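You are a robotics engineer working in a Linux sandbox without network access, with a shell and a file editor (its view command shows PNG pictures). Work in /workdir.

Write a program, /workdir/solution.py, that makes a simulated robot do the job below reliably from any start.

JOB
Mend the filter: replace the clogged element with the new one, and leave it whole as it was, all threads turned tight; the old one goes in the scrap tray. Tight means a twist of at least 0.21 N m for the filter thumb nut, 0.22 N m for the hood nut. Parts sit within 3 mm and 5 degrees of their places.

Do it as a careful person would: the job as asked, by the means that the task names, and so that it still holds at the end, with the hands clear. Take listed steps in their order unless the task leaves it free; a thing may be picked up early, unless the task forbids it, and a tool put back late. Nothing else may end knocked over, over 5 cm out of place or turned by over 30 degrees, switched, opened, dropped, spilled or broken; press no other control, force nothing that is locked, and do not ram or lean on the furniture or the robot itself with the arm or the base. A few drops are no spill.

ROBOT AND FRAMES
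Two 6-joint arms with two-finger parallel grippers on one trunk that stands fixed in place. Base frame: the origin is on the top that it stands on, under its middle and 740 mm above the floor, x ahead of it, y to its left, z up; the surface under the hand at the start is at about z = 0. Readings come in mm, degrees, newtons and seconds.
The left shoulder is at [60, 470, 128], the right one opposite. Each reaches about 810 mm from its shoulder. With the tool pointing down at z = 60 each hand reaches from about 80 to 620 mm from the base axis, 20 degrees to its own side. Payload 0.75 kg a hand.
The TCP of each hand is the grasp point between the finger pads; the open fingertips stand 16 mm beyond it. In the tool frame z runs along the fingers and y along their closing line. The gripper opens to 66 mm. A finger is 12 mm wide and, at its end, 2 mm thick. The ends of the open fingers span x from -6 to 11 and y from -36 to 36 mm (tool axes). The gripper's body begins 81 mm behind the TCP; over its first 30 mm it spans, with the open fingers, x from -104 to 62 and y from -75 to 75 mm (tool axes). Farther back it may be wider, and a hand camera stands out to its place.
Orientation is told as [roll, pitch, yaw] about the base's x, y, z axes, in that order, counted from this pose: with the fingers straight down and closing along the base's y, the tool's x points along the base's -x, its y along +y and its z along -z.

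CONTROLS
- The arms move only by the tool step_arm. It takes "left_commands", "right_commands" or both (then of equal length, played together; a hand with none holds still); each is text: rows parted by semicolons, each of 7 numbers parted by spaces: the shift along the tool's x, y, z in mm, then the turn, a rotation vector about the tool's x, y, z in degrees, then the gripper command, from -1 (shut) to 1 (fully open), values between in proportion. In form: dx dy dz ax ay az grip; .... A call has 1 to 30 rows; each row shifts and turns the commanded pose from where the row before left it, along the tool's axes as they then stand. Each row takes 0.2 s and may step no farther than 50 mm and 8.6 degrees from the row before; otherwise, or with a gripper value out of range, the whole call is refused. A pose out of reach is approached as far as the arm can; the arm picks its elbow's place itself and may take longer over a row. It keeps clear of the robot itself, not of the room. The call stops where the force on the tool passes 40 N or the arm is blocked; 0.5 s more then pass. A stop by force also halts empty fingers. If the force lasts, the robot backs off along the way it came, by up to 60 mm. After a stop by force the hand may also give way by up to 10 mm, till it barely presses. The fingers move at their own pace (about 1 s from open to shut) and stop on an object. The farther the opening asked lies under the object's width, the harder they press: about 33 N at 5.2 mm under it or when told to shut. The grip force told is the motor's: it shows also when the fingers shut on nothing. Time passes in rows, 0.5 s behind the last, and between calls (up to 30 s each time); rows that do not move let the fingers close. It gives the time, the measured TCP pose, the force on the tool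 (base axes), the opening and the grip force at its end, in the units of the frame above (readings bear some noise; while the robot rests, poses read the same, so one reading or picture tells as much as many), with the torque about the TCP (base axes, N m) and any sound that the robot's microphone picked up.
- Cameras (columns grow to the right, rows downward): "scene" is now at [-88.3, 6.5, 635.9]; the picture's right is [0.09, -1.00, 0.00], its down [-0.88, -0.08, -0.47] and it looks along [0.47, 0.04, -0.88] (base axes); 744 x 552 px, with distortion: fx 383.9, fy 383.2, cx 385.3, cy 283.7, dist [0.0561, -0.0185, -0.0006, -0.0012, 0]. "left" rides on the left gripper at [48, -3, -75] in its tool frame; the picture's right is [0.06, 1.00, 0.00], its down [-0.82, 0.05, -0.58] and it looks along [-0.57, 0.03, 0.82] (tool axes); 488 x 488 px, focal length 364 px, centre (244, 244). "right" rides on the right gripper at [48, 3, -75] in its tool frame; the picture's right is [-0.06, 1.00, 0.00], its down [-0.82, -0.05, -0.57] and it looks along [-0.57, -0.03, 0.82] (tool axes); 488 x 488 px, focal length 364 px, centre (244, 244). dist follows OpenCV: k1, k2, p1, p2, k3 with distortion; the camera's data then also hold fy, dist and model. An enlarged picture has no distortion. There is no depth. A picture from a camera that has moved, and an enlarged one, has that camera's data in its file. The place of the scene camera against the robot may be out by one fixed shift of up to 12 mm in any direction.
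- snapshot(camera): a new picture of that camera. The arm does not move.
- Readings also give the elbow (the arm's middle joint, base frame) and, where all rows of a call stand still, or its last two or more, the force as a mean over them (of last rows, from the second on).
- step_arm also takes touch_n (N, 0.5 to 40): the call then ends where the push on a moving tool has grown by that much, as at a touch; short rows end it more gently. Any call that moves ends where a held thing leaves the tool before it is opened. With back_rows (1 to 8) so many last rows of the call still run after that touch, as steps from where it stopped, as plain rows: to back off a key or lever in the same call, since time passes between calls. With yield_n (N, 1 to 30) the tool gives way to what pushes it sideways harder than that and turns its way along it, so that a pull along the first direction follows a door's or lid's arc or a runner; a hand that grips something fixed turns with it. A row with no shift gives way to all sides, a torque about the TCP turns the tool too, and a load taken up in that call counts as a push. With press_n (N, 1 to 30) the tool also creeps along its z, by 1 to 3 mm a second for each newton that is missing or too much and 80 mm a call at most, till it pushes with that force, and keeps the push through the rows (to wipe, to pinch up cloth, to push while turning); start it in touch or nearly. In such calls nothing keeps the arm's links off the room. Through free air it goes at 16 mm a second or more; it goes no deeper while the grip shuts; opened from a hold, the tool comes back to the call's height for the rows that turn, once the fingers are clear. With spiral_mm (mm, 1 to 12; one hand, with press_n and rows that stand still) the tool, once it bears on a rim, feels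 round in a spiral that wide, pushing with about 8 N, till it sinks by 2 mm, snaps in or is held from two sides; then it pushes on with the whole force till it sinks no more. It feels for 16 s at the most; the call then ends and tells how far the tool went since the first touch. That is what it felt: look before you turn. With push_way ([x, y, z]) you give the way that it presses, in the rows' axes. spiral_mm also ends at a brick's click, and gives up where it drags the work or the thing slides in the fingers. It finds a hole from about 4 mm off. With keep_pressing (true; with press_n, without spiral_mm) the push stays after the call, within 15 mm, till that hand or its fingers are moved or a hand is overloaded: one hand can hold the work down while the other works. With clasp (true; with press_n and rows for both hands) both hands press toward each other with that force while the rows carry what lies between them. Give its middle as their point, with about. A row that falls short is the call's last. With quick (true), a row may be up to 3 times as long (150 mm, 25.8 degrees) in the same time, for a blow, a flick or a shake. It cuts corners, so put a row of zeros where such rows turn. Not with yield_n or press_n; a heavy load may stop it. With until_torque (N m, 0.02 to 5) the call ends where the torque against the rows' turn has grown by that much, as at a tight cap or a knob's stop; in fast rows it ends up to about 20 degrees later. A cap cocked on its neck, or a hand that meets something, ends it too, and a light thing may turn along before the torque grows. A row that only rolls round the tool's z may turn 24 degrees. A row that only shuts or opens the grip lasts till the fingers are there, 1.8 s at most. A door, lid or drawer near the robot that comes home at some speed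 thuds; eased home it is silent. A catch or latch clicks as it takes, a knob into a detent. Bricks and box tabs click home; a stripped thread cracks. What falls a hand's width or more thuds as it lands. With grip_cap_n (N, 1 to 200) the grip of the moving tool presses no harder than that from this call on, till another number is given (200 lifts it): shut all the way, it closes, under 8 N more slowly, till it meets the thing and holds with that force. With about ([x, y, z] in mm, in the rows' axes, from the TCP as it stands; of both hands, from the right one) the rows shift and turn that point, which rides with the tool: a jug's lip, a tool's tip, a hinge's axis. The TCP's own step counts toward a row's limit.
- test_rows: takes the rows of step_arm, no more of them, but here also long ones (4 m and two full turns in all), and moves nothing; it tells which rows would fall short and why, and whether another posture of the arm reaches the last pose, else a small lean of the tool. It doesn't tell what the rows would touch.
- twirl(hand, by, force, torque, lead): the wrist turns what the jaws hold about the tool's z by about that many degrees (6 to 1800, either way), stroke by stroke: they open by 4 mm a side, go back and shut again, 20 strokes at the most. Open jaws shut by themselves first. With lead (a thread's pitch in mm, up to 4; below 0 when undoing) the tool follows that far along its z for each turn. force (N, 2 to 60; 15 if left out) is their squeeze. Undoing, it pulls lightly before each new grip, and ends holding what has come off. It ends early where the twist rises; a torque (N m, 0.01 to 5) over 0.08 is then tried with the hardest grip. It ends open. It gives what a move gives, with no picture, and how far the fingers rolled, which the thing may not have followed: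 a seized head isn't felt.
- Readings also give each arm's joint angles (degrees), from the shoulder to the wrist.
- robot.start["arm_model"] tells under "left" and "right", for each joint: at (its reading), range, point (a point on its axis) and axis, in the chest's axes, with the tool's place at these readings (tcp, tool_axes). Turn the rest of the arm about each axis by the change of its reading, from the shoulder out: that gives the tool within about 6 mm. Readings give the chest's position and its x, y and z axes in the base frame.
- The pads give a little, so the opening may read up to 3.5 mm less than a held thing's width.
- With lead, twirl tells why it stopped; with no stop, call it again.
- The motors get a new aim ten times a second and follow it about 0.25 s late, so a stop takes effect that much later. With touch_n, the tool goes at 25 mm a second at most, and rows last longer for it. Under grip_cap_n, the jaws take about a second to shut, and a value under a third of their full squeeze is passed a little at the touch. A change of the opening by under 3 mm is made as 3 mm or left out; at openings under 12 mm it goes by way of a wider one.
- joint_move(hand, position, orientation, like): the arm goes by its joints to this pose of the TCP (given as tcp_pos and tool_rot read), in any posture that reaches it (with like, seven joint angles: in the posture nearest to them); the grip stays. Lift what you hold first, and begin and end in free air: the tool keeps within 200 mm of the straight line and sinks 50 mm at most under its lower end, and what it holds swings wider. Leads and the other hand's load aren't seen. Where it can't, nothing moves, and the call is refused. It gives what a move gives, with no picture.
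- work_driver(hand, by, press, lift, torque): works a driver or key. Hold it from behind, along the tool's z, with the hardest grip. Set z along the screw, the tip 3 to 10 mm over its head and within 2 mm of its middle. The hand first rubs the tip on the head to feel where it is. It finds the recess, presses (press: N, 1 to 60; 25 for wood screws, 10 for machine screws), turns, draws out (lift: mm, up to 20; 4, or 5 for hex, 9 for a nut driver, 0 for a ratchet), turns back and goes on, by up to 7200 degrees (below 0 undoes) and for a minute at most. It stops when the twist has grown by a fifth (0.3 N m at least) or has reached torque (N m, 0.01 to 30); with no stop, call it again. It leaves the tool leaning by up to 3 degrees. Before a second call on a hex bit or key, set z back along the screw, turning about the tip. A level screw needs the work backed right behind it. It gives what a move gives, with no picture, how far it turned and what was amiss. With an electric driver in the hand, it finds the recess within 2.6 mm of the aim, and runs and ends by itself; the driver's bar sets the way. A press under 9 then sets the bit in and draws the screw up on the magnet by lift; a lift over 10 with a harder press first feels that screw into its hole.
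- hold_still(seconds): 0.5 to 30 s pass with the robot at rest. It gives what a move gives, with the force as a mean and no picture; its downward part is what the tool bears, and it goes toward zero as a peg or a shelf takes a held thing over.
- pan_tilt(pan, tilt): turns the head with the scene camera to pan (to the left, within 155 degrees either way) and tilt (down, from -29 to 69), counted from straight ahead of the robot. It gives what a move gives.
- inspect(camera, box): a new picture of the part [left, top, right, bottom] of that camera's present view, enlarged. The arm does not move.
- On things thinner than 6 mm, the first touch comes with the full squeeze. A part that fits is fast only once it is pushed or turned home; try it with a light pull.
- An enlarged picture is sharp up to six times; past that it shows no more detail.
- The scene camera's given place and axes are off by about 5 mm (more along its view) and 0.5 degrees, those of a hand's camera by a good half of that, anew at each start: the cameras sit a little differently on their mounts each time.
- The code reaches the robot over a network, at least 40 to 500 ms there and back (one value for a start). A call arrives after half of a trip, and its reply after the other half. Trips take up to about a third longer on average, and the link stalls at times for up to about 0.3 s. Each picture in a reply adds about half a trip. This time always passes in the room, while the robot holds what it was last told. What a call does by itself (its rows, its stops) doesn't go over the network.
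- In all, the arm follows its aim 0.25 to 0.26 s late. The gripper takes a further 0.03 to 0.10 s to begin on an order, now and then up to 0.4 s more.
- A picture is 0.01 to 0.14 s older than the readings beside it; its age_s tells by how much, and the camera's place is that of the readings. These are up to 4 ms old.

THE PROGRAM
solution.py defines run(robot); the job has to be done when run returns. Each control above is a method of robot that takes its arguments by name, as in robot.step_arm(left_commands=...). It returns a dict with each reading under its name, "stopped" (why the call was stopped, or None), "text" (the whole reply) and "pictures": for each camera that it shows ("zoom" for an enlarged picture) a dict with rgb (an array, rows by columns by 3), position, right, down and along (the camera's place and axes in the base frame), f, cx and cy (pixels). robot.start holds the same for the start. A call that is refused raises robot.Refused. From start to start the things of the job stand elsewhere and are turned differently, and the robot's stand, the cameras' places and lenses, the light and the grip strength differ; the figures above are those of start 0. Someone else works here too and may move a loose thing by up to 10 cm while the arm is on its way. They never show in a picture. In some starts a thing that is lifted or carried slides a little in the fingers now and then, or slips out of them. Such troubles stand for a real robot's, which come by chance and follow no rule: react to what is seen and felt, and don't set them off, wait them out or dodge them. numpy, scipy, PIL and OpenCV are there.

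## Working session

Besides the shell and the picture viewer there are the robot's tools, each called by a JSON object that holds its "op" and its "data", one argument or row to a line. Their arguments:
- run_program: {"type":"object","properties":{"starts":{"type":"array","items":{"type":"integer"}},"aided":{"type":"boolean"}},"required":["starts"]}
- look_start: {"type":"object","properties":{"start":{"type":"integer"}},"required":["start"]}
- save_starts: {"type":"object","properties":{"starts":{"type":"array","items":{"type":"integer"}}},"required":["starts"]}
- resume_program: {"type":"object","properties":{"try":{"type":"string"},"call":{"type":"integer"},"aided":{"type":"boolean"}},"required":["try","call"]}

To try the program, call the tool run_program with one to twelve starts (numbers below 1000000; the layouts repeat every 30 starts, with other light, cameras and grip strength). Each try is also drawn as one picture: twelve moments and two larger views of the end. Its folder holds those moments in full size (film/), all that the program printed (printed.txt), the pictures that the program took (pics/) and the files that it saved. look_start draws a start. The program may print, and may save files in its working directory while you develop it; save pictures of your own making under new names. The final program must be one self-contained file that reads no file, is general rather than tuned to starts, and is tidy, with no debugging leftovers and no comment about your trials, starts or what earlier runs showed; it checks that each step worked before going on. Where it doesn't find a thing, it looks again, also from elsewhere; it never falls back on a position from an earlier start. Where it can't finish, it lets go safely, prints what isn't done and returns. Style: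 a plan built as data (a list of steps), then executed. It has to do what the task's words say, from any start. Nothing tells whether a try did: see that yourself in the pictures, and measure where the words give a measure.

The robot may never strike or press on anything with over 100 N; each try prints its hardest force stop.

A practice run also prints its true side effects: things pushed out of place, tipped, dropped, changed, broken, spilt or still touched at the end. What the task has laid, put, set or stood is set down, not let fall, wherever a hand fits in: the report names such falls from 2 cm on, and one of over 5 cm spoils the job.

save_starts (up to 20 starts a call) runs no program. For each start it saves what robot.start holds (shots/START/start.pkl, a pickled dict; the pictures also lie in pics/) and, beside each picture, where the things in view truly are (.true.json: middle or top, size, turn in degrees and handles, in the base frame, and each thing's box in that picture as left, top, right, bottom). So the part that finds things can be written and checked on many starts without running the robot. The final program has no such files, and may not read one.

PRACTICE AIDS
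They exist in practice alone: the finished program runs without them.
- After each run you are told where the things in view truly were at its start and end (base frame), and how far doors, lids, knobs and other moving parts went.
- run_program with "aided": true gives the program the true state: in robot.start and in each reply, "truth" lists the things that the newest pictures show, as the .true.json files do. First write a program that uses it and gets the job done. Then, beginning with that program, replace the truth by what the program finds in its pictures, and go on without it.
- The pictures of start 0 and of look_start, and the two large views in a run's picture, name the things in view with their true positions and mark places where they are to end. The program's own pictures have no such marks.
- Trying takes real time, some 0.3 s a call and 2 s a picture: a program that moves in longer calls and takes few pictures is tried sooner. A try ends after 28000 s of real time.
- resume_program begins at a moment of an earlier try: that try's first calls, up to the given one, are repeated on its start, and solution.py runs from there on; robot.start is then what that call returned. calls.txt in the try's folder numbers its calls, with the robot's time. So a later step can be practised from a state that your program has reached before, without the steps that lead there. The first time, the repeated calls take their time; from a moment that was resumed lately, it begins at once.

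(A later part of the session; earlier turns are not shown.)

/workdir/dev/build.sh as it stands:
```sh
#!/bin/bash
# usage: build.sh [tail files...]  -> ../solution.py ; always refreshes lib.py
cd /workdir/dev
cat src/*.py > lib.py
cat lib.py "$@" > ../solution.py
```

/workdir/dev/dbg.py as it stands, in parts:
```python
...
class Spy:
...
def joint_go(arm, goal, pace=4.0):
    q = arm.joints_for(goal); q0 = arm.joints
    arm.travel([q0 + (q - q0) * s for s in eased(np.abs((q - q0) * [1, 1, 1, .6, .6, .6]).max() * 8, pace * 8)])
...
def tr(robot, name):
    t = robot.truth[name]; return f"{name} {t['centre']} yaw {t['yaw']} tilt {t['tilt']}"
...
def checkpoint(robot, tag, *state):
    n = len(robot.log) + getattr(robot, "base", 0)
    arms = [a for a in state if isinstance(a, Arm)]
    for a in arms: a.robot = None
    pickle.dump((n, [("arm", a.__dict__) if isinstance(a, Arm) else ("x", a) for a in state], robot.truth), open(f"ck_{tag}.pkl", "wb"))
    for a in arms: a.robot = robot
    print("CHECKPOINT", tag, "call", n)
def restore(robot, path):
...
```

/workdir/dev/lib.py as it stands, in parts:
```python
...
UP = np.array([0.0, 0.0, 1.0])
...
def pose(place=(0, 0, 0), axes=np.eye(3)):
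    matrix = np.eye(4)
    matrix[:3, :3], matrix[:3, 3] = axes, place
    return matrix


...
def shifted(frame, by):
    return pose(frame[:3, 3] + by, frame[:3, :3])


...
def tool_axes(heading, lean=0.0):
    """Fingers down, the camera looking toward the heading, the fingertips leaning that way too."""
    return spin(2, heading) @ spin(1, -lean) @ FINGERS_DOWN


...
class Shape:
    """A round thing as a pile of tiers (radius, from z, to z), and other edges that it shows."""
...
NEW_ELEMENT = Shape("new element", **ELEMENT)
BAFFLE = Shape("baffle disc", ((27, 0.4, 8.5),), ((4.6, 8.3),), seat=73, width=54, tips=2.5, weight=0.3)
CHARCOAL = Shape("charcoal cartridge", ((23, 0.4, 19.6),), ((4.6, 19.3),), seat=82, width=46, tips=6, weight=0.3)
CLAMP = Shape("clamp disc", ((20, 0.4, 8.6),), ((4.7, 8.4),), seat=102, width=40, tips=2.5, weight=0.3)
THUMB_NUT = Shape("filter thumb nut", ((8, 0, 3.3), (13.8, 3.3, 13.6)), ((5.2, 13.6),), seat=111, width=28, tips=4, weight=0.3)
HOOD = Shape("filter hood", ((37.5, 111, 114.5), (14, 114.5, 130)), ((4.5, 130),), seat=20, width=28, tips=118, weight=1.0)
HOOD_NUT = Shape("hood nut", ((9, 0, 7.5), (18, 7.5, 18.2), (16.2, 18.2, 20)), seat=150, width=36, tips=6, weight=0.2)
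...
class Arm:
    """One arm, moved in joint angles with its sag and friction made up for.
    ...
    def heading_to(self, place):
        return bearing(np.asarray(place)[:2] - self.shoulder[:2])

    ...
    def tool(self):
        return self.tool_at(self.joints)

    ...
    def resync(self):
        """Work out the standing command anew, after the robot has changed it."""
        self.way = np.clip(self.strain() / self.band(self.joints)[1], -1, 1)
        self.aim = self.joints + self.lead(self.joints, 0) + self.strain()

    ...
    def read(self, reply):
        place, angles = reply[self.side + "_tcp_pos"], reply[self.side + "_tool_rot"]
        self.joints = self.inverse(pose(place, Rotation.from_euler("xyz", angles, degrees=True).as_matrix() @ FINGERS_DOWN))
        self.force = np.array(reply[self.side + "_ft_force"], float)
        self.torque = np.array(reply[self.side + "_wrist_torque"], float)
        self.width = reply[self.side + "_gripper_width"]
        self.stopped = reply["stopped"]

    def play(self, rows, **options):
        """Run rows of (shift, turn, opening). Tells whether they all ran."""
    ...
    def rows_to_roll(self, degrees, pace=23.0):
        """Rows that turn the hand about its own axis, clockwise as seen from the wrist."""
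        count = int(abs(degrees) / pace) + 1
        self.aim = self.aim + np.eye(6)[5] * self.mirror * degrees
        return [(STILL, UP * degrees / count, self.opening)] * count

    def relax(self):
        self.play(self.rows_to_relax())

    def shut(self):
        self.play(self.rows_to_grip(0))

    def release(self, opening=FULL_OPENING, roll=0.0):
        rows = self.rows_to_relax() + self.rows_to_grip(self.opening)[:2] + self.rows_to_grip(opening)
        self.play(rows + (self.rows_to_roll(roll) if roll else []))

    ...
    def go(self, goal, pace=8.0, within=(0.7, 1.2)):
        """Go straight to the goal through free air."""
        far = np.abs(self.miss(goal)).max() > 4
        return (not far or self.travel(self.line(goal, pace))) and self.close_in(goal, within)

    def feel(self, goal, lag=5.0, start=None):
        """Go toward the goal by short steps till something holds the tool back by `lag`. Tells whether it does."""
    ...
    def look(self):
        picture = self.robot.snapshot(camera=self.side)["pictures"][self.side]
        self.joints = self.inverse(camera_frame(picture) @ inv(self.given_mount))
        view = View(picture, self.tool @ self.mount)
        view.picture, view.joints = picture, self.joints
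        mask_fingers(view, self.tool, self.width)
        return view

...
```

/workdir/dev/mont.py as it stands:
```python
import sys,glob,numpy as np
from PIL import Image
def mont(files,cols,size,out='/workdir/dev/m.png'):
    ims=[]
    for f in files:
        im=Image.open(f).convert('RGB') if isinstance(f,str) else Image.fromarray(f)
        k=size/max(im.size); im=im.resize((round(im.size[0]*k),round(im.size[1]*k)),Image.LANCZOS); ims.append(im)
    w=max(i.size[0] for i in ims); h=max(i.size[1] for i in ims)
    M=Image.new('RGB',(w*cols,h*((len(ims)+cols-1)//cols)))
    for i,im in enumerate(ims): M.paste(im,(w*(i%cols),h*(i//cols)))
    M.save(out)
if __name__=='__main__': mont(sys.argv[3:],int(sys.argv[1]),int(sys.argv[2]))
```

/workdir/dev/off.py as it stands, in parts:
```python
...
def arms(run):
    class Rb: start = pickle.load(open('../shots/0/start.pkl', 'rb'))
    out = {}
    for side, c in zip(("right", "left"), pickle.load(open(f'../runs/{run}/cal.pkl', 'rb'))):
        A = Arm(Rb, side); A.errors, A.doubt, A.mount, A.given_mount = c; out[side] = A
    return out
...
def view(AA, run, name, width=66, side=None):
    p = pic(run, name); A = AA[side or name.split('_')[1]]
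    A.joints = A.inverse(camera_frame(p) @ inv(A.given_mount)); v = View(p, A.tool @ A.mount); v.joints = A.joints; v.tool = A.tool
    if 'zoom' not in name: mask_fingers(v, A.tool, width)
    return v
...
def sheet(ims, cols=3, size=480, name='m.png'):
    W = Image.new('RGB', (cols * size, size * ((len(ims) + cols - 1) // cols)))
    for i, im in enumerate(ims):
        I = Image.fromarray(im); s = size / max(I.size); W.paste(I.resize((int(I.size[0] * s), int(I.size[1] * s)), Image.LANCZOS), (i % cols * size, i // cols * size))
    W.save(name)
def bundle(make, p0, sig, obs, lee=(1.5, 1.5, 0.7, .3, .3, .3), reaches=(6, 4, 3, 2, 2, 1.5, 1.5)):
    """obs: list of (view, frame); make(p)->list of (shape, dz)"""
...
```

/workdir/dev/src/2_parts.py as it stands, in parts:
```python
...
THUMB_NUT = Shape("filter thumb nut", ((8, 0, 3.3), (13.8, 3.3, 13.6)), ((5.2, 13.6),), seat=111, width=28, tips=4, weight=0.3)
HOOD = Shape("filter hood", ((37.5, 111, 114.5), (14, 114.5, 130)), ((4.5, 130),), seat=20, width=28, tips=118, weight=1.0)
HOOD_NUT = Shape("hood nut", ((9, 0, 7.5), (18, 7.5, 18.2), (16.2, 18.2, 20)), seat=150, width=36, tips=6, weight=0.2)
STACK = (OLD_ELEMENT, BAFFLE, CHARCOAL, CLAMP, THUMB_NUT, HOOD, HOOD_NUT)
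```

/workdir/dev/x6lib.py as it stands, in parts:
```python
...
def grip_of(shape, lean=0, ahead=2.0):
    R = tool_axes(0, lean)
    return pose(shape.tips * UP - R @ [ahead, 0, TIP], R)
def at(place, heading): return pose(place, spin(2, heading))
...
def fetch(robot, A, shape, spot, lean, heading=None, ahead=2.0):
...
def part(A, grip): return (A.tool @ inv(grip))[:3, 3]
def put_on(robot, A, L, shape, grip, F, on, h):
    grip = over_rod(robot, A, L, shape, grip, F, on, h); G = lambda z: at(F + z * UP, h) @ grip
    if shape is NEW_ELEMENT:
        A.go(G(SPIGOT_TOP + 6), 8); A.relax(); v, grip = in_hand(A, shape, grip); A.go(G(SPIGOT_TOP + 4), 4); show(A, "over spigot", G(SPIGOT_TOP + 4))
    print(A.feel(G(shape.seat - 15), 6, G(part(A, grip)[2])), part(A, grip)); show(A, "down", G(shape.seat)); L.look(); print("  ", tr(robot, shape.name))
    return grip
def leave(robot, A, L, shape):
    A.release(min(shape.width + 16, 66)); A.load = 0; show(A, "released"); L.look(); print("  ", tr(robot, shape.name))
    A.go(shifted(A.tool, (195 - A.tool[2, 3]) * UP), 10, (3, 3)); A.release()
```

```bash
cd /workdir/dev && head -14 ../runs/021_start0/printed.txt | cut -c1-170; tail -1 ../runs/021_start0/calls.txt
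cat > x7.py <<'E'
def tz(A): return A.torque @ A.tool[:3, 2]
def text(robot):
    t = robot.last["text"]; return [l for l in t.split("\n") if not l.startswith(("left_", "right_", "clock", "chest", "head", "truth", "right joints"))]
def run(robot):
    robot = Spy(robot)
    A, L, F, grip = restore(robot, "/workdir/runs/021_start0/ck_near.pkl"); h = A.heading_to(F); shape = THUMB_NUT
    A.play(A.rows_to_roll(315, 16))
    for s in range(3):
        A.release(shape.width + 20, -315); A.go(at(F + 111.5 * UP, h + 160) @ grip, 5); A.shut(); A.relax(); hard = 0
        for k in range(100):
            big = abs(tz(A)) < 0.11
            A.play(A.rows_to_roll(16 if big else 3, 4)); L.look()
            if not big or k % 4 == 0: print("q6 %.1f tz %.2f" % (A.joints[5], tz(A)), robot.truth[shape.name]["yaw"], robot.truth[shape.name]["foot_top_z"][0], A.width, text(robot) or "")
            hard += not big
            if A.joints[5] > 150 or hard > 28: break
        if hard > 28: break
E
./build.sh dbg.py x6lib.py x7.py; grep CHECK ../runs/021_start0/printed.txt
```

```text
0 turned [269.77  -0.43 116.24] tz -0.04 [-3.4 -6.7  7.4] filter thumb nut [270.0, 0.0, 125.0] yaw 20.0 tilt 0 [118.0, 132.0] ["right joints allow a turn about the tool's
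  held True [269.87  -0.56 117.04]
1 turned [269.91   0.57 119.1 ] tz -0.02 [-2.9 -7.8 -4.3] filter thumb nut [270.0, 0.0, 124.0] yaw 60.0 tilt 0 [117.0, 131.0] ["right joints allow a turn about the tool's
  held True [269.93   0.51 119.16]
2 turned [269.85  -0.2  116.81] tz -0.07 [ 5.5 10.4  2.2] filter thumb nut [270.0, 0.0, 123.0] yaw 101.0 tilt 0 [116.0, 130.0] ["right joints allow a turn about the tool'
  held True [269.82  -0.73 118.78]
3 turned [269.97   1.69 115.34] tz -0.04 [-0.4 -1.1  0. ] filter thumb nut [270.0, 0.0, 121.0] yaw 144.0 tilt 0 [114.0, 129.0] ["right joints allow a turn about the tool'
  held True [269.78   1.19 117.33]
4 turned [269.65  -0.06 113.21] tz -0.04 [ 2.5  2.7 -0.2] filter thumb nut [270.0, 0.0, 120.0] yaw -175.0 tilt 0 [113.0, 127.0] ["right joints allow a turn about the tool
  held True [269.65  -0.86 115.59]
CHECKPOINT near call 685
q6 -149.1 tz -0.06 178.0 113.0 ["right joints allow a turn about the tool's z of: [320.0, -20.0]"]
q6 -136.9 tz -0.07 165.0 113.0 ["right joints allow a turn about the tool's z of: [310.0, -30.0]"]
q6 -124.8 tz -0.05 153.0 113.0 ["right joints allow a turn about the tool's z of: [300.0, -50.0]"]
739 1330.9 s snapshot
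CHECKPOINT near call 685
```

{"op": "resume_program", "data": {
  "try": "021_start0",
  "call": 685,
  "aided": true
}}

```text
start 0: the program ran to its end; ended at 1410 s after 116 calls; force stops 0; side effects: mist nut is still touched; picture: runs/022_start0/film.png
truly, at the start (base frame, mm): new element middle [269.0, -170.0, 23.0], turned -55.0 degrees; baffle disc middle [270.0, 0.0, 78.0], turned -90.0 degrees; charcoal cartridge middle [270.0, 0.0, 92.0], turned -90.0 degrees; filter hood middle [270.0, 0.0, 85.0], turned -90.0 degrees; hood nut middle [270.0, 0.0, 160.0], turned -90.0 degrees; clogged element middle [270.0, 0.0, 51.0], turned -90.0 degrees; scrap tray top [167.0, 188.0, 4.0], turned -63.0 degrees; scrap tray middle [167.0, 188.0, 15.0], turned -63.0 degrees; filter leaflet middle [611.0, -2.0, 133.0], turned -93.0 degrees
truly, at the end (base frame, mm): new element middle [270.0, 1.0, 51.0], turned -44.0 degrees; baffle disc middle [270.0, 0.0, 78.0], turned -97.0 degrees; charcoal cartridge middle [271.0, 0.0, 92.0], turned -94.0 degrees; clamp disc middle [270.0, -1.0, 106.0], turned -98.0 degrees; filter hood middle [382.0, -429.0, 65.0], turned -149.0 degrees; filter thumb nut middle [270.0, 0.0, 118.0], turned -165.0 degrees; hood nut middle [130.0, -146.0, 10.0], turned -166.0 degrees; clogged element middle [110.0, -237.0, 23.0], turned -80.0 degrees; scrap tray top [167.0, 188.0, 4.0], turned -63.0 degrees; scrap tray middle [167.0, 188.0, 15.0], turned -63.0 degrees; filter leaflet middle [611.0, -2.0, 133.0], turned -93.0 degrees
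q6 -145.4 tz -0.06 -140.0 112.0 26.5 
q6 -81.3 tz -0.04 157.0 112.0 26.2 
q6 -17.1 tz -0.07 93.0 112.0 26.2 
q6 46.7 tz -0.06 30.0 112.0 26.2 
q6 110.5 tz -0.07 -33.0 111.0 26.2 
q6 -144.9 tz -0.06 -97.0 111.0 26.7 
q6 -94.5 tz -0.20 -147.0 111.0 26.7 
q6 -91.7 tz -0.25 -150.0 111.0 26.7 
q6 -88.9 tz -0.30 -153.0 111.0 26.7 
q6 -86.3 tz -0.42 -155.0 111.0 26.7 
q6 -83.3 tz -0.46 -158.0 111.0 26.7 
q6 -80.3 tz -0.42 -159.0 111.0 26.9 
q6 -77.3 tz -0.37 -159.0 111.0 26.9 
q6 -73.8 tz -0.37 -159.0 111.0 26.9 
q6 -70.3 tz -0.18 -159.0 111.0 26.9 
q6 -67.6 tz -0.25 -159.0 111.0 26.7 
q6 -64.4 tz -0.18 -159.0 111.0 26.5 
q6 -61.4 tz -0.22 -159.0 111.0 26.0 
q6 -59.2 tz -0.41 -159.0 111.0 26.2 
q6 -56.8 tz -0.52 -160.0 111.0 26.2 
q6 -53.9 tz -0.55 -162.0 111.0 26.2 
q6 -50.8 tz -0.52 -163.0 111.0 26.5 
q6 -47.9 tz -0.47 -163.0 111.0 26.7 
q6 -44.5 tz -0.40 -163.0 111.0 26.7 
q6 -40.5 tz -0.13 -163.0 111.0 26.7 
q6 -37.9 tz -0.36 -163.0 111.0 26.5 
q6 -34.7 tz -0.36 -164.0 111.0 26.0 
q6 -32.3 tz -0.47 -164.0 111.0 26.0 
q6 -29.6 tz -0.51 -164.0 111.0 26.0 
q6 -25.9 tz -0.29 -164.0 111.0 26.2 
q6 -22.9 tz -0.36 -164.0 111.0 26.2 
q6 -19.9 tz -0.41 -164.0 111.0 26.2 
q6 -17.5 tz -0.51 -165.0 111.0 26.2 
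q6 -14.4 tz -0.46 -165.0 111.0 26.5 
q6 -11.3 tz -0.49 -165.0 111.0 26.5
```

```bash
cd /workdir/dev && ls ../runs/015_start0/*.pkl; python3 mont.py 4 400 ../runs/015_start0/pics/{157,160,166,176,180,135,146,149}_right.png; tail -1 ../runs/022_start0/calls.txt
```

```text
../runs/015_start0/ck_hood.pkl
../runs/015_start0/ck_nut.pkl
../runs/015_start0/ck_thumb.pkl
../runs/015_start0/log.pkl
801 1409.2 s snapshot
```

View /workdir/dev/m.png

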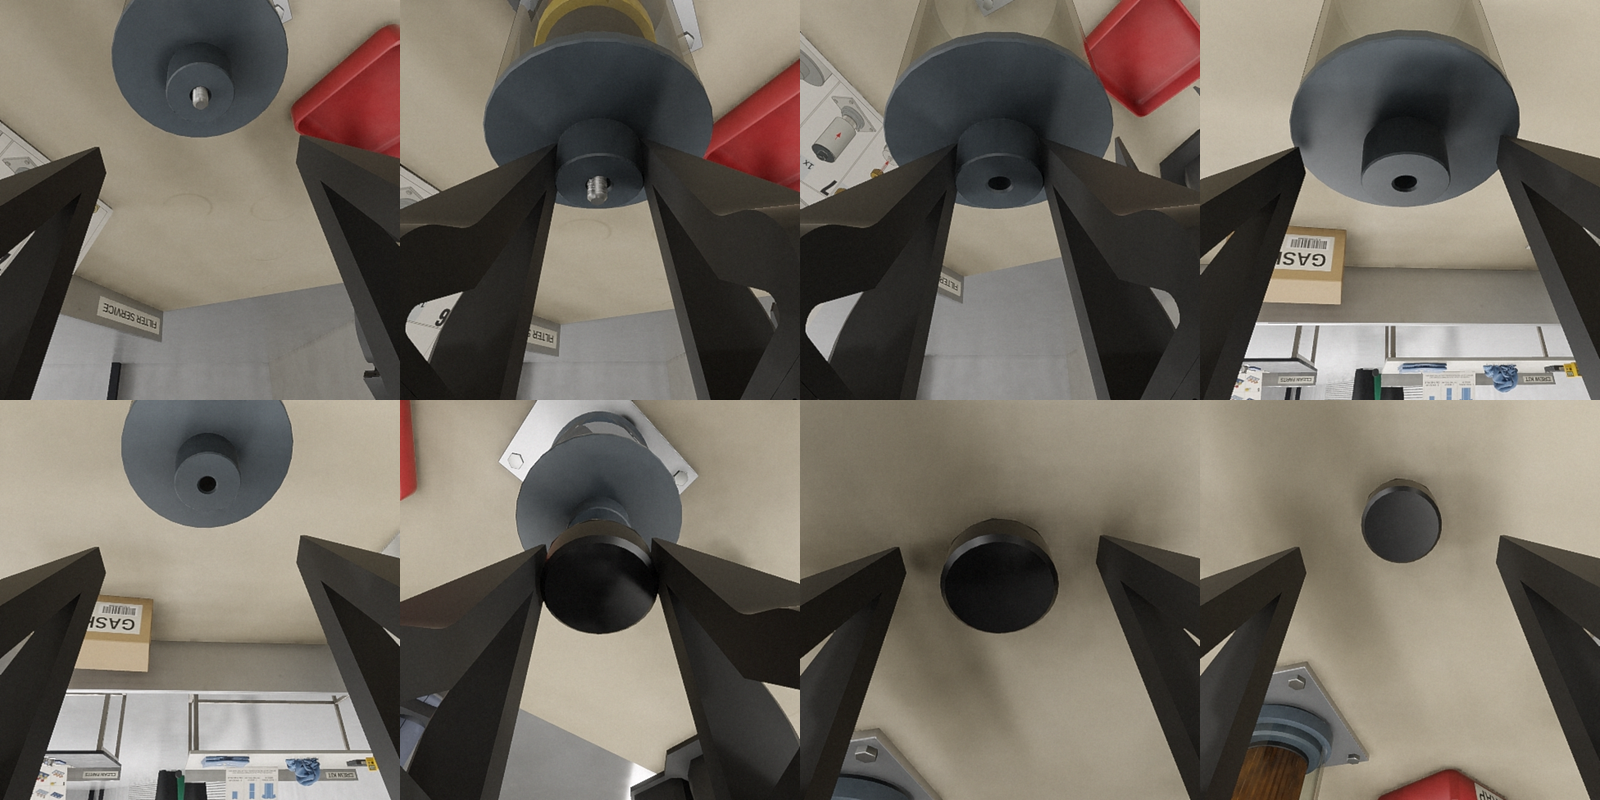

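```bash
cd /workdir/dev && cat > c3.py <<'E'
from off import *
R='015_start0'; AA=arms('017_start0'); ims=[]
P=lambda x,y,z=0:pose((x,y,z)); lee=(2,2,.5,.3,.3,.3)
V=lambda n,w=66:view(AA,R,n,w)
print('hood'); ims+=bundle(lambda p:[(Shape('t',((p[0],p[1],p[2]),(p[3],p[2],p[4])),((p[5],p[4]),)),0)],[37.5,111,114.5,14,130,4],[.3,2,2,.5,1,1],[(V('157_right'),P(270,0,20)),(V('160_right',27),P(270,0,20)),(V('176_right'),P(382,-429)),(V('180_right'),P(382,-429))],lee)
print('nut'); ims+=bundle(lambda p:[(Shape('t',((p[0],p[1],p[2]),),((p[3],p[4]),)),0)],[18,7.5,18.2,16.2,20],[.3,2,1,1,.5],[(V('146_right'),P(130,-146)),(V('149_right'),P(130,-146)),(V('039_right'),P(270,0,150)),(V('043_right'),P(270,0,150))],lee)
sheet(ims,4,370)
E
python3 c3.py
cat > x8.py <<'E'
def tz(A): return -A.torque @ A.tool[:3, 2]
def text(robot):
    t = robot.last["text"]; return [l for l in t.split("\n") if not l.startswith(("left_", "right_", "clock", "chest", "head", "truth", "right joints"))]
def run(robot):
    robot = Spy(robot)
    A, L, F, grip = restore(robot, "/workdir/runs/021_start0/ck_near.pkl"); h = A.heading_to(F); robot.base = 801
    A.read(robot.hold_still(seconds=0.5)); A.resync(); leave(robot, A, L, THUMB_NUT)
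    on = [NEW_ELEMENT, BAFFLE, CHARCOAL, CLAMP, THUMB_NUT]; shape = HOOD
    grip = fetch(robot, A, HOOD, (382, -429), 20, ahead=2)
    put_on(robot, A, L, HOOD, grip, F, on, h); leave(robot, A, L, HOOD); on.append(HOOD); shape = HOOD_NUT
    grip = fetch(robot, A, shape, (130, -146), 0, ahead=0.7)
    grip = put_on(robot, A, L, shape, grip, F, on, h + 150); checkpoint(robot, "nut", A, L, F, grip)
    for k in range(10):
        A.play(A.rows_to_roll(300, 10), until_torque=0.1); L.look(); print(k, "turned", part(A, grip), "q6 %.0f tz %.2f" % (A.joints[5], tz(A)), A.force, tr(robot, shape.name), text(robot))
        if A.stopped: break
        if k < 2:
            held = A.feel(shifted(A.tool, 14 * UP), 5); print("  held", held, part(A, grip))
            if not held: return
        A.release(shape.width + 20, -300); grip = grip_of(shape, 0, 0.7)
        z = robot.truth[shape.name]["foot_top_z"][0]
        A.go(at(F + z * UP, h + 150) @ grip, 5); A.shut(); A.relax()
    for k in range(14):
        A.play(A.rows_to_roll(3, 4)); L.look()
        print("q6 %.1f tz %.2f" % (A.joints[5], tz(A)), robot.truth[shape.name]["yaw"], robot.truth[shape.name]["foot_top_z"][0], robot.truth["filter hood"]["yaw"], A.width, text(robot) or "")
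    leave(robot, A, L, shape)
E
./build.sh dbg.py x6lib.py x8.py
```

```text
hood
dims [ 37.5  110.48 114.99  13.9  130.15   4.32] 
  +- [0.18 0.53 0.5  0.08 0.43 0.07] inl 0.8035874439461883
[[-0.4   0.02 -0.18  0.25  0.16 -0.  ]
 [-0.64 -0.19  0.28 -0.36 -0.01 -0.  ]
 [ 1.33  0.19 -0.05  0.11  0.25 -0.  ]
 [ 0.76  0.73 -0.01  0.24  0.3   0.  ]]
nut
dims [17.6   6.79 18.18 16.03 19.87] 
  +- [0.07 0.4  0.35 0.07 0.34] inl 0.8678996036988111
[[-0.09 -1.38  0.02  0.   -0.09 -0.  ]
 [-0.05 -1.36 -0.12  0.01 -0.05  0.  ]
 [ 1.27 -0.41 -0.11 -0.   -0.09  0.  ]
 [ 1.35  2.11  0.03  0.06  0.01  0.  ]]
```

{"op": "resume_program", "data": {
  "try": "022_start0",
  "call": 801,
  "aided": true
}}

```text
start 0: the program ran to its end; ended at 1716 s after 166 calls; force stops 0; side effects: none; picture: runs/023_start0/film.png
truly, at the start (base frame, mm): new element middle [269.0, -170.0, 23.0], turned -55.0 degrees; baffle disc middle [270.0, 0.0, 78.0], turned -90.0 degrees; charcoal cartridge middle [270.0, 0.0, 92.0], turned -90.0 degrees; filter hood middle [270.0, 0.0, 85.0], turned -90.0 degrees; hood nut middle [270.0, 0.0, 160.0], turned -90.0 degrees; clogged element middle [270.0, 0.0, 51.0], turned -90.0 degrees; scrap tray top [167.0, 188.0, 4.0], turned -63.0 degrees; scrap tray middle [167.0, 188.0, 15.0], turned -63.0 degrees; filter leaflet middle [611.0, -2.0, 133.0], turned -93.0 degrees
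truly, at the end (base frame, mm): new element middle [270.0, 1.0, 51.0], turned -44.0 degrees; baffle disc middle [270.0, 0.0, 78.0], turned -97.0 degrees; charcoal cartridge middle [271.0, 0.0, 92.0], turned -94.0 degrees; clamp disc middle [270.0, -1.0, 106.0], turned -98.0 degrees; filter hood middle [270.0, 1.0, 85.0], turned -90.0 degrees; filter thumb nut middle [270.0, 0.0, 118.0], turned -165.0 degrees; hood nut middle [270.0, 0.0, 160.0], turned 62.0 degrees; clogged element middle [110.0, -237.0, 23.0], turned -80.0 degrees; scrap tray top [167.0, 188.0, 4.0], turned -63.0 degrees; scrap tray middle [167.0, 188.0, 15.0], turned -63.0 degrees; filter leaflet middle [611.0, -2.0, 133.0], turned -93.0 degrees
04 -145.21   20.79] z [  0.4   -0.08 -57.3 ] q6 -0.5 w 34.7 F [-1.2 -8.4  0.5] T [ 0.12  0.05 -0.01] err [ 0.02 -0.46 -0.02] [ 0.08  0.4  -0.15] 
  in hand 0.88 tips [-1.42  0.08  5.1 ] z [  0.16   0.04 -57.3 ]
  in hand 0.78 tips [-1.26  0.06  4.86] z [  0.56   0.03 -57.3 ]
  cal 0.82 [-0.    0.14  0.02]
[81] over rod: p [269.72   0.19 182.36] z [ -0.52  -0.44 -57.3 ] q6 -150.9 w 34.7 F [-11.9 -24.4 -10.2] T [ 0.31 -0.15  0.02] err [-0.15 -0.57  0.02] [ 0.08 -0.08 -0.15] 
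   hood nut [271.0, 2.0, 171.0] yaw -29.0 tilt 1
True [269.24  -0.29 155.5 ]
[84] down: p [268.76  -0.98 176.88] z [ -0.3    0.45 -57.3 ] q6 -151.0 w 34.7 F [ 9.4 24.1 12.2] T [-0.68  0.09  0.01] err [ 0.81  0.6  -5.49] [-0.81  0.13 -0.22] 
   hood nut [270.0, 0.0, 166.0] yaw -29.0 tilt 0
CHECKPOINT nut call 886
0 turned [269.57  -0.5  154.83] q6 149 tz 0.07 [-0.3  2.6 -4. ] hood nut [270.0, 0.0, 165.0] yaw 31.0 tilt 0 []
  held True [269.51  -0.57 154.9 ]
1 turned [269.72   0.28 154.03] q6 149 tz 0.06 [-4.  -7.5 -1.5] hood nut [270.0, 0.0, 164.0] yaw 92.0 tilt 0 []
  held True [269.72   0.3  154.  ]
2 turned [269.38   0.63 152.59] q6 149 tz 0.06 [4.2 5.8 1.2] hood nut [270.0, 0.0, 163.0] yaw 151.0 tilt 0 []
3 turned [269.57  -0.37 156.08] q6 149 tz 0.07 [-1.2 -3.4  0.3] hood nut [270.0, 0.0, 162.0] yaw -148.0 tilt 0 []
4 turned [269.75  -0.03 151.71] q6 149 tz 0.00 [-10.1 -23.   -9.6] hood nut [270.0, 0.0, 162.0] yaw -88.0 tilt 0 []
5 turned [269.58  -0.05 150.88] q6 148 tz 0.07 [ -3.3 -10.3  -0.7] hood nut [270.0, 0.0, 161.0] yaw -28.0 tilt 0 []
6 turned [269.55  -0.15 150.3 ] q6 105 tz -0.33 [ 5.3 12.5  7.3] hood nut [270.0, 0.0, 160.0] yaw 76.0 tilt 0 ['stopped in row 29 (right hand): the torque grew by the amount asked; the commanded pose is now the measured one']
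q6 104.6 tz 0.37 76.0 150.0 -90.0 34.7 
q6 107.4 tz 0.38 73.0 150.0 -90.0 34.7 
q6 110.2 tz 0.49 70.0 150.0 -90.0 34.7 
q6 112.9 tz 0.57 68.0 150.0 -90.0 34.7 
q6 115.7 tz 0.63 65.0 150.0 -90.0 34.7 
q6 118.7 tz 0.59 65.0 150.0 -90.0 35.0 
q6 122.2 tz 0.53 65.0 150.0 -90.0 34.7 
q6 125.1 tz 0.43 64.0 150.0 -90.0 34.7 
q6 128.2 tz 0.42 64.0 150.0 -90.0 34.5 
q6 131.5 tz 0.38 64.0 150.0 -90.0 34.3 
q6 134.2 tz 0.50 64.0 150.0 -90.0 34.3 
q6 136.7 tz 0.53 64.0 150.0 -90.0 34.0 
q6 139.4 tz 0.67 63.0 150.0 -90.0 34.0 
q6 142.3 tz 0.76 62.0 150.0 -90.0 34.3 
[162] released: p [269.35   0.04 173.68] z [ -0.31   0.2  -57.3 ] q6 143.2 w 52.2 F [-3.6 -9.5 -8.4] T [ 0.33 -0.24  0.01] 
   hood nut [270.0, 0.0, 160.0] yaw 62.0 tilt 0
```

View /workdir/dev/m.png

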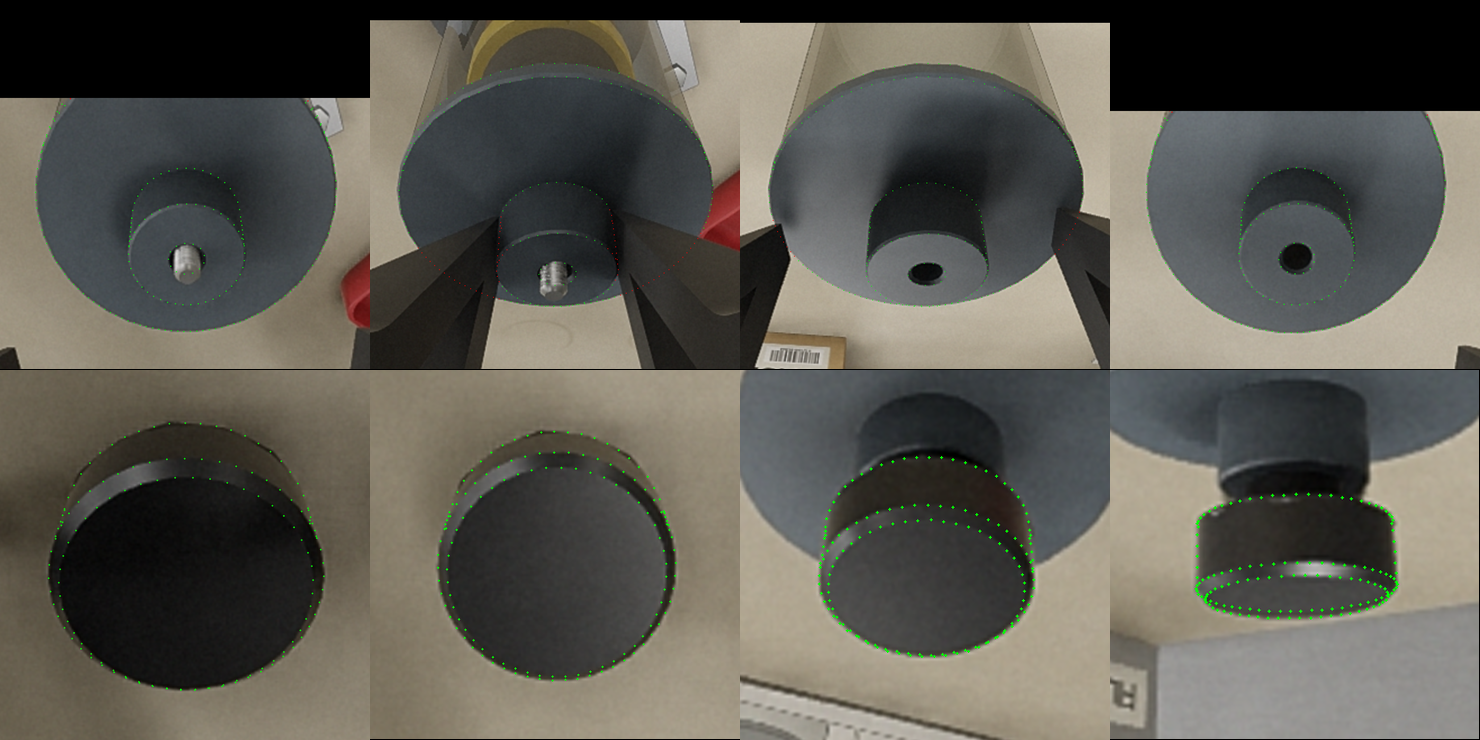

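```bash
cd /workdir/dev && head -22 ../runs/023_start0/printed.txt | cut -c1-190
python3 - <<'E'
s=open('src/2_parts.py').read()
s=s.replace('((37.5, 111, 114.5), (14, 114.5, 130)), ((4.5, 130),)','((37.5, 110.5, 115), (13.9, 115, 130)), ((4.3, 130),)')
s=s.replace('((9, 0, 7.5), (18, 7.5, 18.2), (16.2, 18.2, 20))','((9, 0, 7), (17.6, 7, 18.2), (16, 18.2, 20))')
open('src/2_parts.py','w').write(s)
E
cat > x9.py <<'E'
def run(robot):
    robot = Spy(robot)
    arms = [Arm(robot, s) for s in ("right", "left")]
    for A in arms:
        joint_go(A, pose((250, -520 * A.mirror, 300), tool_axes(-15 * A.mirror, 0))); A.relax()
    robot.pan_tilt(pan=0, tilt=62); robot.snapshot(camera="scene")
    robot.inspect(camera="scene", box=[186, 100, 558, 376])
    robot.pan_tilt(pan=-28, tilt=58); robot.snapshot(camera="scene")
    robot.pan_tilt(pan=28, tilt=58); robot.snapshot(camera="scene")
    pickle.dump(robot.truth, open("truth.pkl", "wb"))
E
./build.sh dbg.py x9.py
```

```text
[2] released: p [270.74  -1.29 131.73] z [  0.4   -0.26 -57.3 ] q6 -10.6 w 44.4 F [ 8.6 17.5  1.7] T [-0.3   0.21 -0.01] 
   filter thumb nut [270.0, 0.0, 118.0] yaw -165.0 tilt 0
  seen 0.78 [ 382.69 -428.55    0.17] filter hood [382.0, -429.0, 65.0] yaw -149.0 tilt 0
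  seen 0.72 [ 382.27 -428.83    0.43] filter hood [382.0, -429.0, 65.0] yaw -149.0 tilt 0
[18] at: p [ 378.43 -429.44  134.2 ] z [ 19.37   2.35 -53.87] q6 -0.3 w 66.0 F [5.2 1.5 6. ] T [ 0.14 -0.3  -0.01] err [0.11 0.14 0.41] [ 0.07 -0.08  0.16] 
[19] shut: p [ 377.91 -429.6   134.05] z [ 19.16   2.55 -53.94] q6 -0.6 w 27.1 F [ 5.   0.8 11.7] T [-0.29  0.46 -0.05] err [0.62 0.29 0.56] [-0.18 -0.31  0.27] 
  in hand 0.69 tips [ -0.41   0.03 117.13] z [ 19.26   0.03 -53.97]
  in hand 0.62 tips [ -0.87  -0.29 117.58] z [ 19.05   0.48 -54.04]
  cal 0.76 [-0.03  0.01  0.  ]
[29] over rod: p [269.04  -4.61 294.7 ] z [  7.27  17.79 -53.98] q6 -0.7 w 27.1 F [11.2 22.7 11.7] T [-0.36  0.15  0.01] err [-0.47  0.36  0.11] [-0.26 -0.16  0.31] 
   filter hood [270.0, -1.0, 226.0] yaw -90.0 tilt 1
True [271.24   2.41  20.49]
[52] down: p [268.49  -3.2  154.23] z [  7.75  18.18 -53.78] q6 -1.6 w 27.1 F [ 4.4 10.  18.6] T [-0.69  0.08 -0.06] err [ 0.09 -1.05 -0.42] [-0.57  0.59 -0.45] 
   filter hood [270.0, 1.0, 85.0] yaw -90.0 tilt 0
[54] released: p [268.58  -3.39 154.44] z [  7.87  18.23 -53.75] q6 -1.5 w 44.2 F [4.2 6.2 0.7] T [ 0.14  0.01 -0.02] 
   filter hood [270.0, 1.0, 85.0] yaw -90.0 tilt 0
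  seen 0.87 [ 129.9  -146.43   -2.03] hood nut [130.0, -146.0, 10.0] yaw -166.0 tilt 0
  seen 0.79 [ 129.91 -146.36   -1.73] hood nut [130.0, -146.0, 10.0] yaw -166.0 tilt 0
[67] at: p [ 129.85 -145.74   20.57] z [  0.21  -0.05 -57.3 ] q6 -0.9 w 66.0 F [ -2.2 -12.7   0. ] T [ 0.37 -0.05 -0.06] err [0.2  0.06 0.2 ] [ 0.05  0.21 -0.24] 
[68] shut: p [ 130.04 -145.21   20.79] z [  0.4   -0.08 -57.3 ] q6 -0.5 w 34.7 F [-1.2 -8.4  0.5] T [ 0.12  0.05 -0.01] err [ 0.02 -0.46 -0.02] [ 0.08  0.4  -0.15] 
  in hand 0.88 tips [-1.42  0.08  5.1 ] z [  0.16   0.04 -57.3 ]
  in hand 0.78 tips [-1.26  0.06  4.86] z [  0.56   0.03 -57.3 ]
```

{"op": "run_program", "data": {
  "starts": [31,33,38,40,42,43,51,53,56,59],
  "aided": true
}}

```text
start 31: the program ran to its end; ended at 15 s after 11 calls; force stops 0; side effects: none; picture: runs/024_start31/film.png
truly, at the start (base frame, mm): new element middle [296.0, -308.0, 23.0], turned -168.0 degrees; baffle disc middle [270.0, -150.0, 78.0], turned -90.0 degrees; charcoal cartridge middle [270.0, -150.0, 92.0], turned -90.0 degrees; filter hood middle [270.0, -150.0, 85.0], turned -90.0 degrees; hood nut middle [270.0, -150.0, 160.0], turned -90.0 degrees; clogged element middle [270.0, -150.0, 51.0], turned -90.0 degrees; scrap tray top [180.0, 65.0, 4.0], turned -116.0 degrees; filter leaflet middle [516.0, -135.0, 133.0], turned -108.0 degrees
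truly, at the end (base frame, mm): new element middle [296.0, -308.0, 23.0], turned -168.0 degrees; baffle disc middle [270.0, -150.0, 78.0], turned -90.0 degrees; charcoal cartridge middle [270.0, -150.0, 92.0], turned -90.0 degrees; clamp disc middle [270.0, -150.0, 107.0], turned -90.0 degrees; filter hood middle [270.0, -150.0, 85.0], turned -90.0 degrees; hood nut middle [270.0, -150.0, 160.0], turned -90.0 degrees; clogged element middle [270.0, -150.0, 51.0], turned -90.0 degrees; scrap tray top [180.0, 65.0, 4.0], turned -116.0 degrees

start 33: the program ran to its end; ended at 22 s after 11 calls; force stops 0; side effects: none; picture: runs/024_start33/film.png
truly, at the start (base frame, mm): new element middle [164.0, -207.0, 23.0], turned 103.0 degrees; baffle disc middle [220.0, 0.0, 78.0], turned -90.0 degrees; charcoal cartridge middle [220.0, 0.0, 92.0], turned -90.0 degrees; filter hood middle [220.0, 0.0, 85.0], turned -90.0 degrees; hood nut middle [220.0, 0.0, 160.0], turned -90.0 degrees; clogged element middle [220.0, 0.0, 51.0], turned -90.0 degrees; scrap tray top [227.0, 161.0, 4.0], turned -92.0 degrees; filter leaflet middle [441.0, -137.0, 133.0], turned -102.0 degrees; scrap tray middle [227.0, 161.0, 15.0], turned -92.0 degrees
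truly, at the end (base frame, mm): new element middle [164.0, -207.0, 23.0], turned 103.0 degrees; baffle disc middle [220.0, 0.0, 78.0], turned -90.0 degrees; charcoal cartridge middle [220.0, 0.0, 92.0], turned -90.0 degrees; filter hood middle [220.0, 0.0, 85.0], turned -90.0 degrees; hood nut middle [220.0, 0.0, 160.0], turned -90.0 degrees; clogged element middle [220.0, 0.0, 51.0], turned -90.0 degrees; scrap tray top [227.0, 161.0, 4.0], turned -92.0 degrees

start 38: the program ran to its end; ended at 20 s after 11 calls; force stops 0; side effects: none; picture: runs/024_start38/film.png
truly, at the start (base frame, mm): new element middle [475.0, -133.0, 23.0], turned 46.0 degrees; baffle disc middle [270.0, -50.0, 78.0], turned -90.0 degrees; charcoal cartridge middle [270.0, -50.0, 92.0], turned -90.0 degrees; filter hood middle [270.0, -50.0, 85.0], turned -90.0 degrees; hood nut middle [270.0, -50.0, 160.0], turned -90.0 degrees; clogged element middle [270.0, -50.0, 51.0], turned -90.0 degrees; scrap tray top [285.0, 178.0, 4.0], turned -87.0 degrees; scrap tray middle [285.0, 178.0, 15.0], turned -87.0 degrees
truly, at the end (base frame, mm): new element middle [475.0, -133.0, 23.0], turned 46.0 degrees; baffle disc middle [270.0, -50.0, 78.0], turned -90.0 degrees; charcoal cartridge middle [270.0, -50.0, 92.0], turned -90.0 degrees; filter hood middle [270.0, -50.0, 85.0], turned -90.0 degrees; hood nut middle [270.0, -50.0, 160.0], turned -90.0 degrees; clogged element middle [270.0, -50.0, 51.0], turned -90.0 degrees; scrap tray top [285.0, 178.0, 4.0], turned -87.0 degrees

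start 40: the program ran to its end; ended at 15 s after 11 calls; force stops 0; side effects: none; picture: runs/024_start40/film.png
truly, at the start (base frame, mm): new element middle [296.0, -173.0, 23.0], turned 78.0 degrees; baffle disc middle [270.0, -50.0, 78.0], turned -90.0 degrees; charcoal cartridge middle [270.0, -50.0, 92.0], turned -90.0 degrees; filter hood middle [270.0, -50.0, 85.0], turned -90.0 degrees; hood nut middle [270.0, -50.0, 160.0], turned -90.0 degrees; clogged element middle [270.0, -50.0, 51.0], turned -90.0 degrees; scrap tray top [336.0, 160.0, 4.0], turned -99.0 degrees; scrap tray middle [336.0, 160.0, 15.0], turned -99.0 degrees
truly, at the end (base frame, mm): new element middle [296.0, -173.0, 23.0], turned 78.0 degrees; baffle disc middle [270.0, -50.0, 78.0], turned -90.0 degrees; charcoal cartridge middle [270.0, -50.0, 92.0], turned -90.0 degrees; filter hood middle [270.0, -50.0, 85.0], turned -90.0 degrees; hood nut middle [270.0, -50.0, 160.0], turned -90.0 degrees; clogged element middle [270.0, -50.0, 51.0], turned -90.0 degrees; scrap tray top [336.0, 160.0, 4.0], turned -99.0 degrees

start 42: the program ran to its end; ended at 19 s after 11 calls; force stops 0; side effects: none; picture: runs/024_start42/film.png
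truly, at the start (base frame, mm): new element middle [127.0, 39.0, 23.0], turned -80.0 degrees; baffle disc middle [270.0, 0.0, 78.0], turned -90.0 degrees; charcoal cartridge middle [270.0, 0.0, 92.0], turned -90.0 degrees; filter hood middle [270.0, 0.0, 85.0], turned -90.0 degrees; hood nut middle [270.0, 0.0, 160.0], turned -90.0 degrees; clogged element middle [270.0, 0.0, 51.0], turned -90.0 degrees; scrap tray top [310.0, 245.0, 4.0], turned -103.0 degrees; scrap tray middle [310.0, 245.0, 15.0], turned -103.0 degrees; filter leaflet middle [533.0, 76.0, 133.0], turned -97.0 degrees
truly, at the end (base frame, mm): new element middle [127.0, 39.0, 23.0], turned -80.0 degrees; baffle disc middle [270.0, 0.0, 78.0], turned -90.0 degrees; charcoal cartridge middle [270.0, 0.0, 92.0], turned -90.0 degrees; filter hood middle [270.0, 0.0, 85.0], turned -90.0 degrees; hood nut middle [270.0, 0.0, 160.0], turned -90.0 degrees; clogged element middle [270.0, 0.0, 51.0], turned -90.0 degrees; scrap tray top [310.0, 245.0, 4.0], turned -103.0 degrees; scrap tray middle [310.0, 245.0, 15.0], turned -103.0 degrees

start 43: the program ran to its end; ended at 14 s after 11 calls; force stops 0; side effects: none; picture: runs/024_start43/film.png
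truly, at the start (base frame, mm): new element middle [184.0, 143.0, 23.0], turned -177.0 degrees; baffle disc middle [270.0, 50.0, 78.0], turned -90.0 degrees; charcoal cartridge middle [270.0, 50.0, 92.0], turned -90.0 degrees; filter hood middle [270.0, 50.0, 85.0], turned -90.0 degrees; hood nut middle [270.0, 50.0, 160.0], turned -90.0 degrees; clogged element middle [270.0, 50.0, 51.0], turned -90.0 degrees; scrap tray top [239.0, 273.0, 4.0], turned -67.0 degrees; scrap tray middle [239.0, 273.0, 15.0], turned -67.0 degrees; filter leaflet middle [509.0, 173.0, 133.0], turned -104.0 degrees
truly, at the end (base frame, mm): new element middle [184.0, 143.0, 23.0], turned -177.0 degrees; baffle disc middle [270.0, 50.0, 78.0], turned -90.0 degrees; charcoal cartridge middle [270.0, 50.0, 92.0], turned -90.0 degrees; clamp disc middle [270.0, 50.0, 107.0], turned -90.0 degrees; filter hood middle [270.0, 50.0, 85.0], turned -90.0 degrees; hood nut middle [270.0, 50.0, 160.0], turned -90.0 degrees; clogged element middle [270.0, 50.0, 51.0], turned -90.0 degrees; scrap tray top [239.0, 273.0, 4.0], turned -67.0 degrees; scrap tray middle [239.0, 273.0, 15.0], turned -67.0 degrees

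start 51: the program ran to its end; ended at 17 s after 11 calls; force stops 0; side effects: none; picture: runs/024_start51/film.png
truly, at the start (base frame, mm): new element middle [148.0, -297.0, 23.0], turned -41.0 degrees; baffle disc middle [270.0, -100.0, 78.0], turned -90.0 degrees; charcoal cartridge middle [270.0, -100.0, 92.0], turned -90.0 degrees; filter hood middle [270.0, -100.0, 85.0], turned -90.0 degrees; hood nut middle [270.0, -100.0, 160.0], turned -90.0 degrees; clogged element middle [270.0, -100.0, 51.0], turned -90.0 degrees; scrap tray top [156.0, 32.0, 4.0], turned -96.0 degrees; filter leaflet middle [494.0, -111.0, 133.0], turned -84.0 degrees
truly, at the end (base frame, mm): new element middle [148.0, -297.0, 23.0], turned -41.0 degrees; baffle disc middle [270.0, -100.0, 78.0], turned -90.0 degrees; charcoal cartridge middle [270.0, -100.0, 92.0], turned -90.0 degrees; clamp disc middle [270.0, -100.0, 107.0], turned -90.0 degrees; filter hood middle [270.0, -100.0, 85.0], turned -90.0 degrees; hood nut middle [270.0, -100.0, 160.0], turned -90.0 degrees; clogged element middle [270.0, -100.0, 51.0], turned -90.0 degrees; scrap tray top [156.0, 32.0, 4.0], turned -96.0 degrees

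start 53: the program ran to its end; ended at 18 s after 11 calls; force stops 0; side effects: none; picture: runs/024_start53/film.png
truly, at the start (base frame, mm): new element middle [189.0, -320.0, 23.0], turned -45.0 degrees; baffle disc middle [270.0, -100.0, 78.0], turned -90.0 degrees; charcoal cartridge middle [270.0, -100.0, 92.0], turned -90.0 degrees; filter hood middle [270.0, -100.0, 85.0], turned -90.0 degrees; hood nut middle [270.0, -100.0, 160.0], turned -90.0 degrees; clogged element middle [270.0, -100.0, 51.0], turned -90.0 degrees; scrap tray top [157.0, 130.0, 4.0], turned -130.0 degrees; filter leaflet middle [512.0, -234.0, 133.0], turned -98.0 degrees
truly, at the end (base frame, mm): new element middle [189.0, -320.0, 23.0], turned -45.0 degrees; baffle disc middle [270.0, -100.0, 78.0], turned -90.0 degrees; charcoal cartridge middle [270.0, -100.0, 92.0], turned -90.0 degrees; clamp disc middle [270.0, -100.0, 107.0], turned -90.0 degrees; filter hood middle [270.0, -100.0, 85.0], turned -90.0 degrees; hood nut middle [270.0, -100.0, 160.0], turned -90.0 degrees; clogged element middle [270.0, -100.0, 51.0], turned -90.0 degrees; scrap tray top [157.0, 130.0, 4.0], turned -130.0 degrees; filter leaflet middle [512.0, -234.0, 133.0], turned -98.0 degrees

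start 56: the program ran to its end; ended at 20 s after 11 calls; force stops 0; side effects: none; picture: runs/024_start56/film.png
truly, at the start (base frame, mm): new element middle [110.0, -205.0, 23.0], turned 3.0 degrees; baffle disc middle [220.0, -50.0, 78.0], turned -90.0 degrees; charcoal cartridge middle [220.0, -50.0, 92.0], turned -90.0 degrees; filter hood middle [220.0, -50.0, 85.0], turned -90.0 degrees; hood nut middle [220.0, -50.0, 160.0], turned -90.0 degrees; clogged element middle [220.0, -50.0, 51.0], turned -90.0 degrees; scrap tray top [346.0, 173.0, 4.0], turned -128.0 degrees; filter leaflet middle [445.0, -168.0, 133.0], turned -93.0 degrees; scrap tray middle [346.0, 173.0, 15.0], turned -128.0 degrees
truly, at the end (base frame, mm): new element middle [110.0, -205.0, 23.0], turned 3.0 degrees; baffle disc middle [220.0, -50.0, 78.0], turned -90.0 degrees; charcoal cartridge middle [220.0, -50.0, 92.0], turned -90.0 degrees; filter hood middle [220.0, -50.0, 85.0], turned -90.0 degrees; hood nut middle [220.0, -50.0, 160.0], turned -90.0 degrees; clogged element middle [220.0, -50.0, 51.0], turned -90.0 degrees; scrap tray top [346.0, 173.0, 4.0], turned -128.0 degrees

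start 59: the program ran to its end; ended at 15 s after 11 calls; force stops 0; side effects: none; picture: runs/024_start59/film.png
truly, at the start (base frame, mm): new element middle [177.0, -83.0, 23.0], turned 22.0 degrees; baffle disc middle [270.0, 50.0, 78.0], turned -90.0 degrees; charcoal cartridge middle [270.0, 50.0, 92.0], turned -90.0 degrees; filter hood middle [270.0, 50.0, 85.0], turned -90.0 degrees; hood nut middle [270.0, 50.0, 160.0], turned -90.0 degrees; clogged element middle [270.0, 50.0, 51.0], turned -90.0 degrees; scrap tray top [268.0, 298.0, 4.0], turned -92.0 degrees; scrap tray middle [268.0, 298.0, 15.0], turned -92.0 degrees; filter leaflet middle [623.0, 38.0, 133.0], turned -105.0 degrees
truly, at the end (base frame, mm): new element middle [177.0, -83.0, 23.0], turned 22.0 degrees; baffle disc middle [270.0, 50.0, 78.0], turned -90.0 degrees; charcoal cartridge middle [270.0, 50.0, 92.0], turned -90.0 degrees; filter hood middle [270.0, 50.0, 85.0], turned -90.0 degrees; hood nut middle [270.0, 50.0, 160.0], turned -90.0 degrees; clogged element middle [270.0, 50.0, 51.0], turned -90.0 degrees; scrap tray top [268.0, 298.0, 4.0], turned -92.0 degrees; scrap tray middle [268.0, 298.0, 15.0], turned -92.0 degrees
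```

```bash
cd /workdir/dev && ls ../runs/024_start31/pics/*.png; python3 - <<'E'
from PIL import Image; import glob
S=[31,33,38,40,42,43,51,53,56,59]
W=Image.new('RGB',(3*560,4*415))
fs=[sorted(glob.glob(f'../runs/024_start{s}/pics/*scene.png'))[1] for s in S]+sorted(glob.glob(f'../runs/024_start53/pics/*scene.png'))[2:]
for i,f in enumerate(fs): W.paste(Image.open(f).resize((560,415),Image.LANCZOS),(i%3*560,i//3*415))
W.save('m.png')
E
```

```text
../runs/024_start31/pics/000_left.png
../runs/024_start31/pics/000_right.png
../runs/024_start31/pics/000_scene.png
../runs/024_start31/pics/008_scene.png
../runs/024_start31/pics/009_zoom.png
../runs/024_start31/pics/011_scene.png
../runs/024_start31/pics/013_scene.png
```

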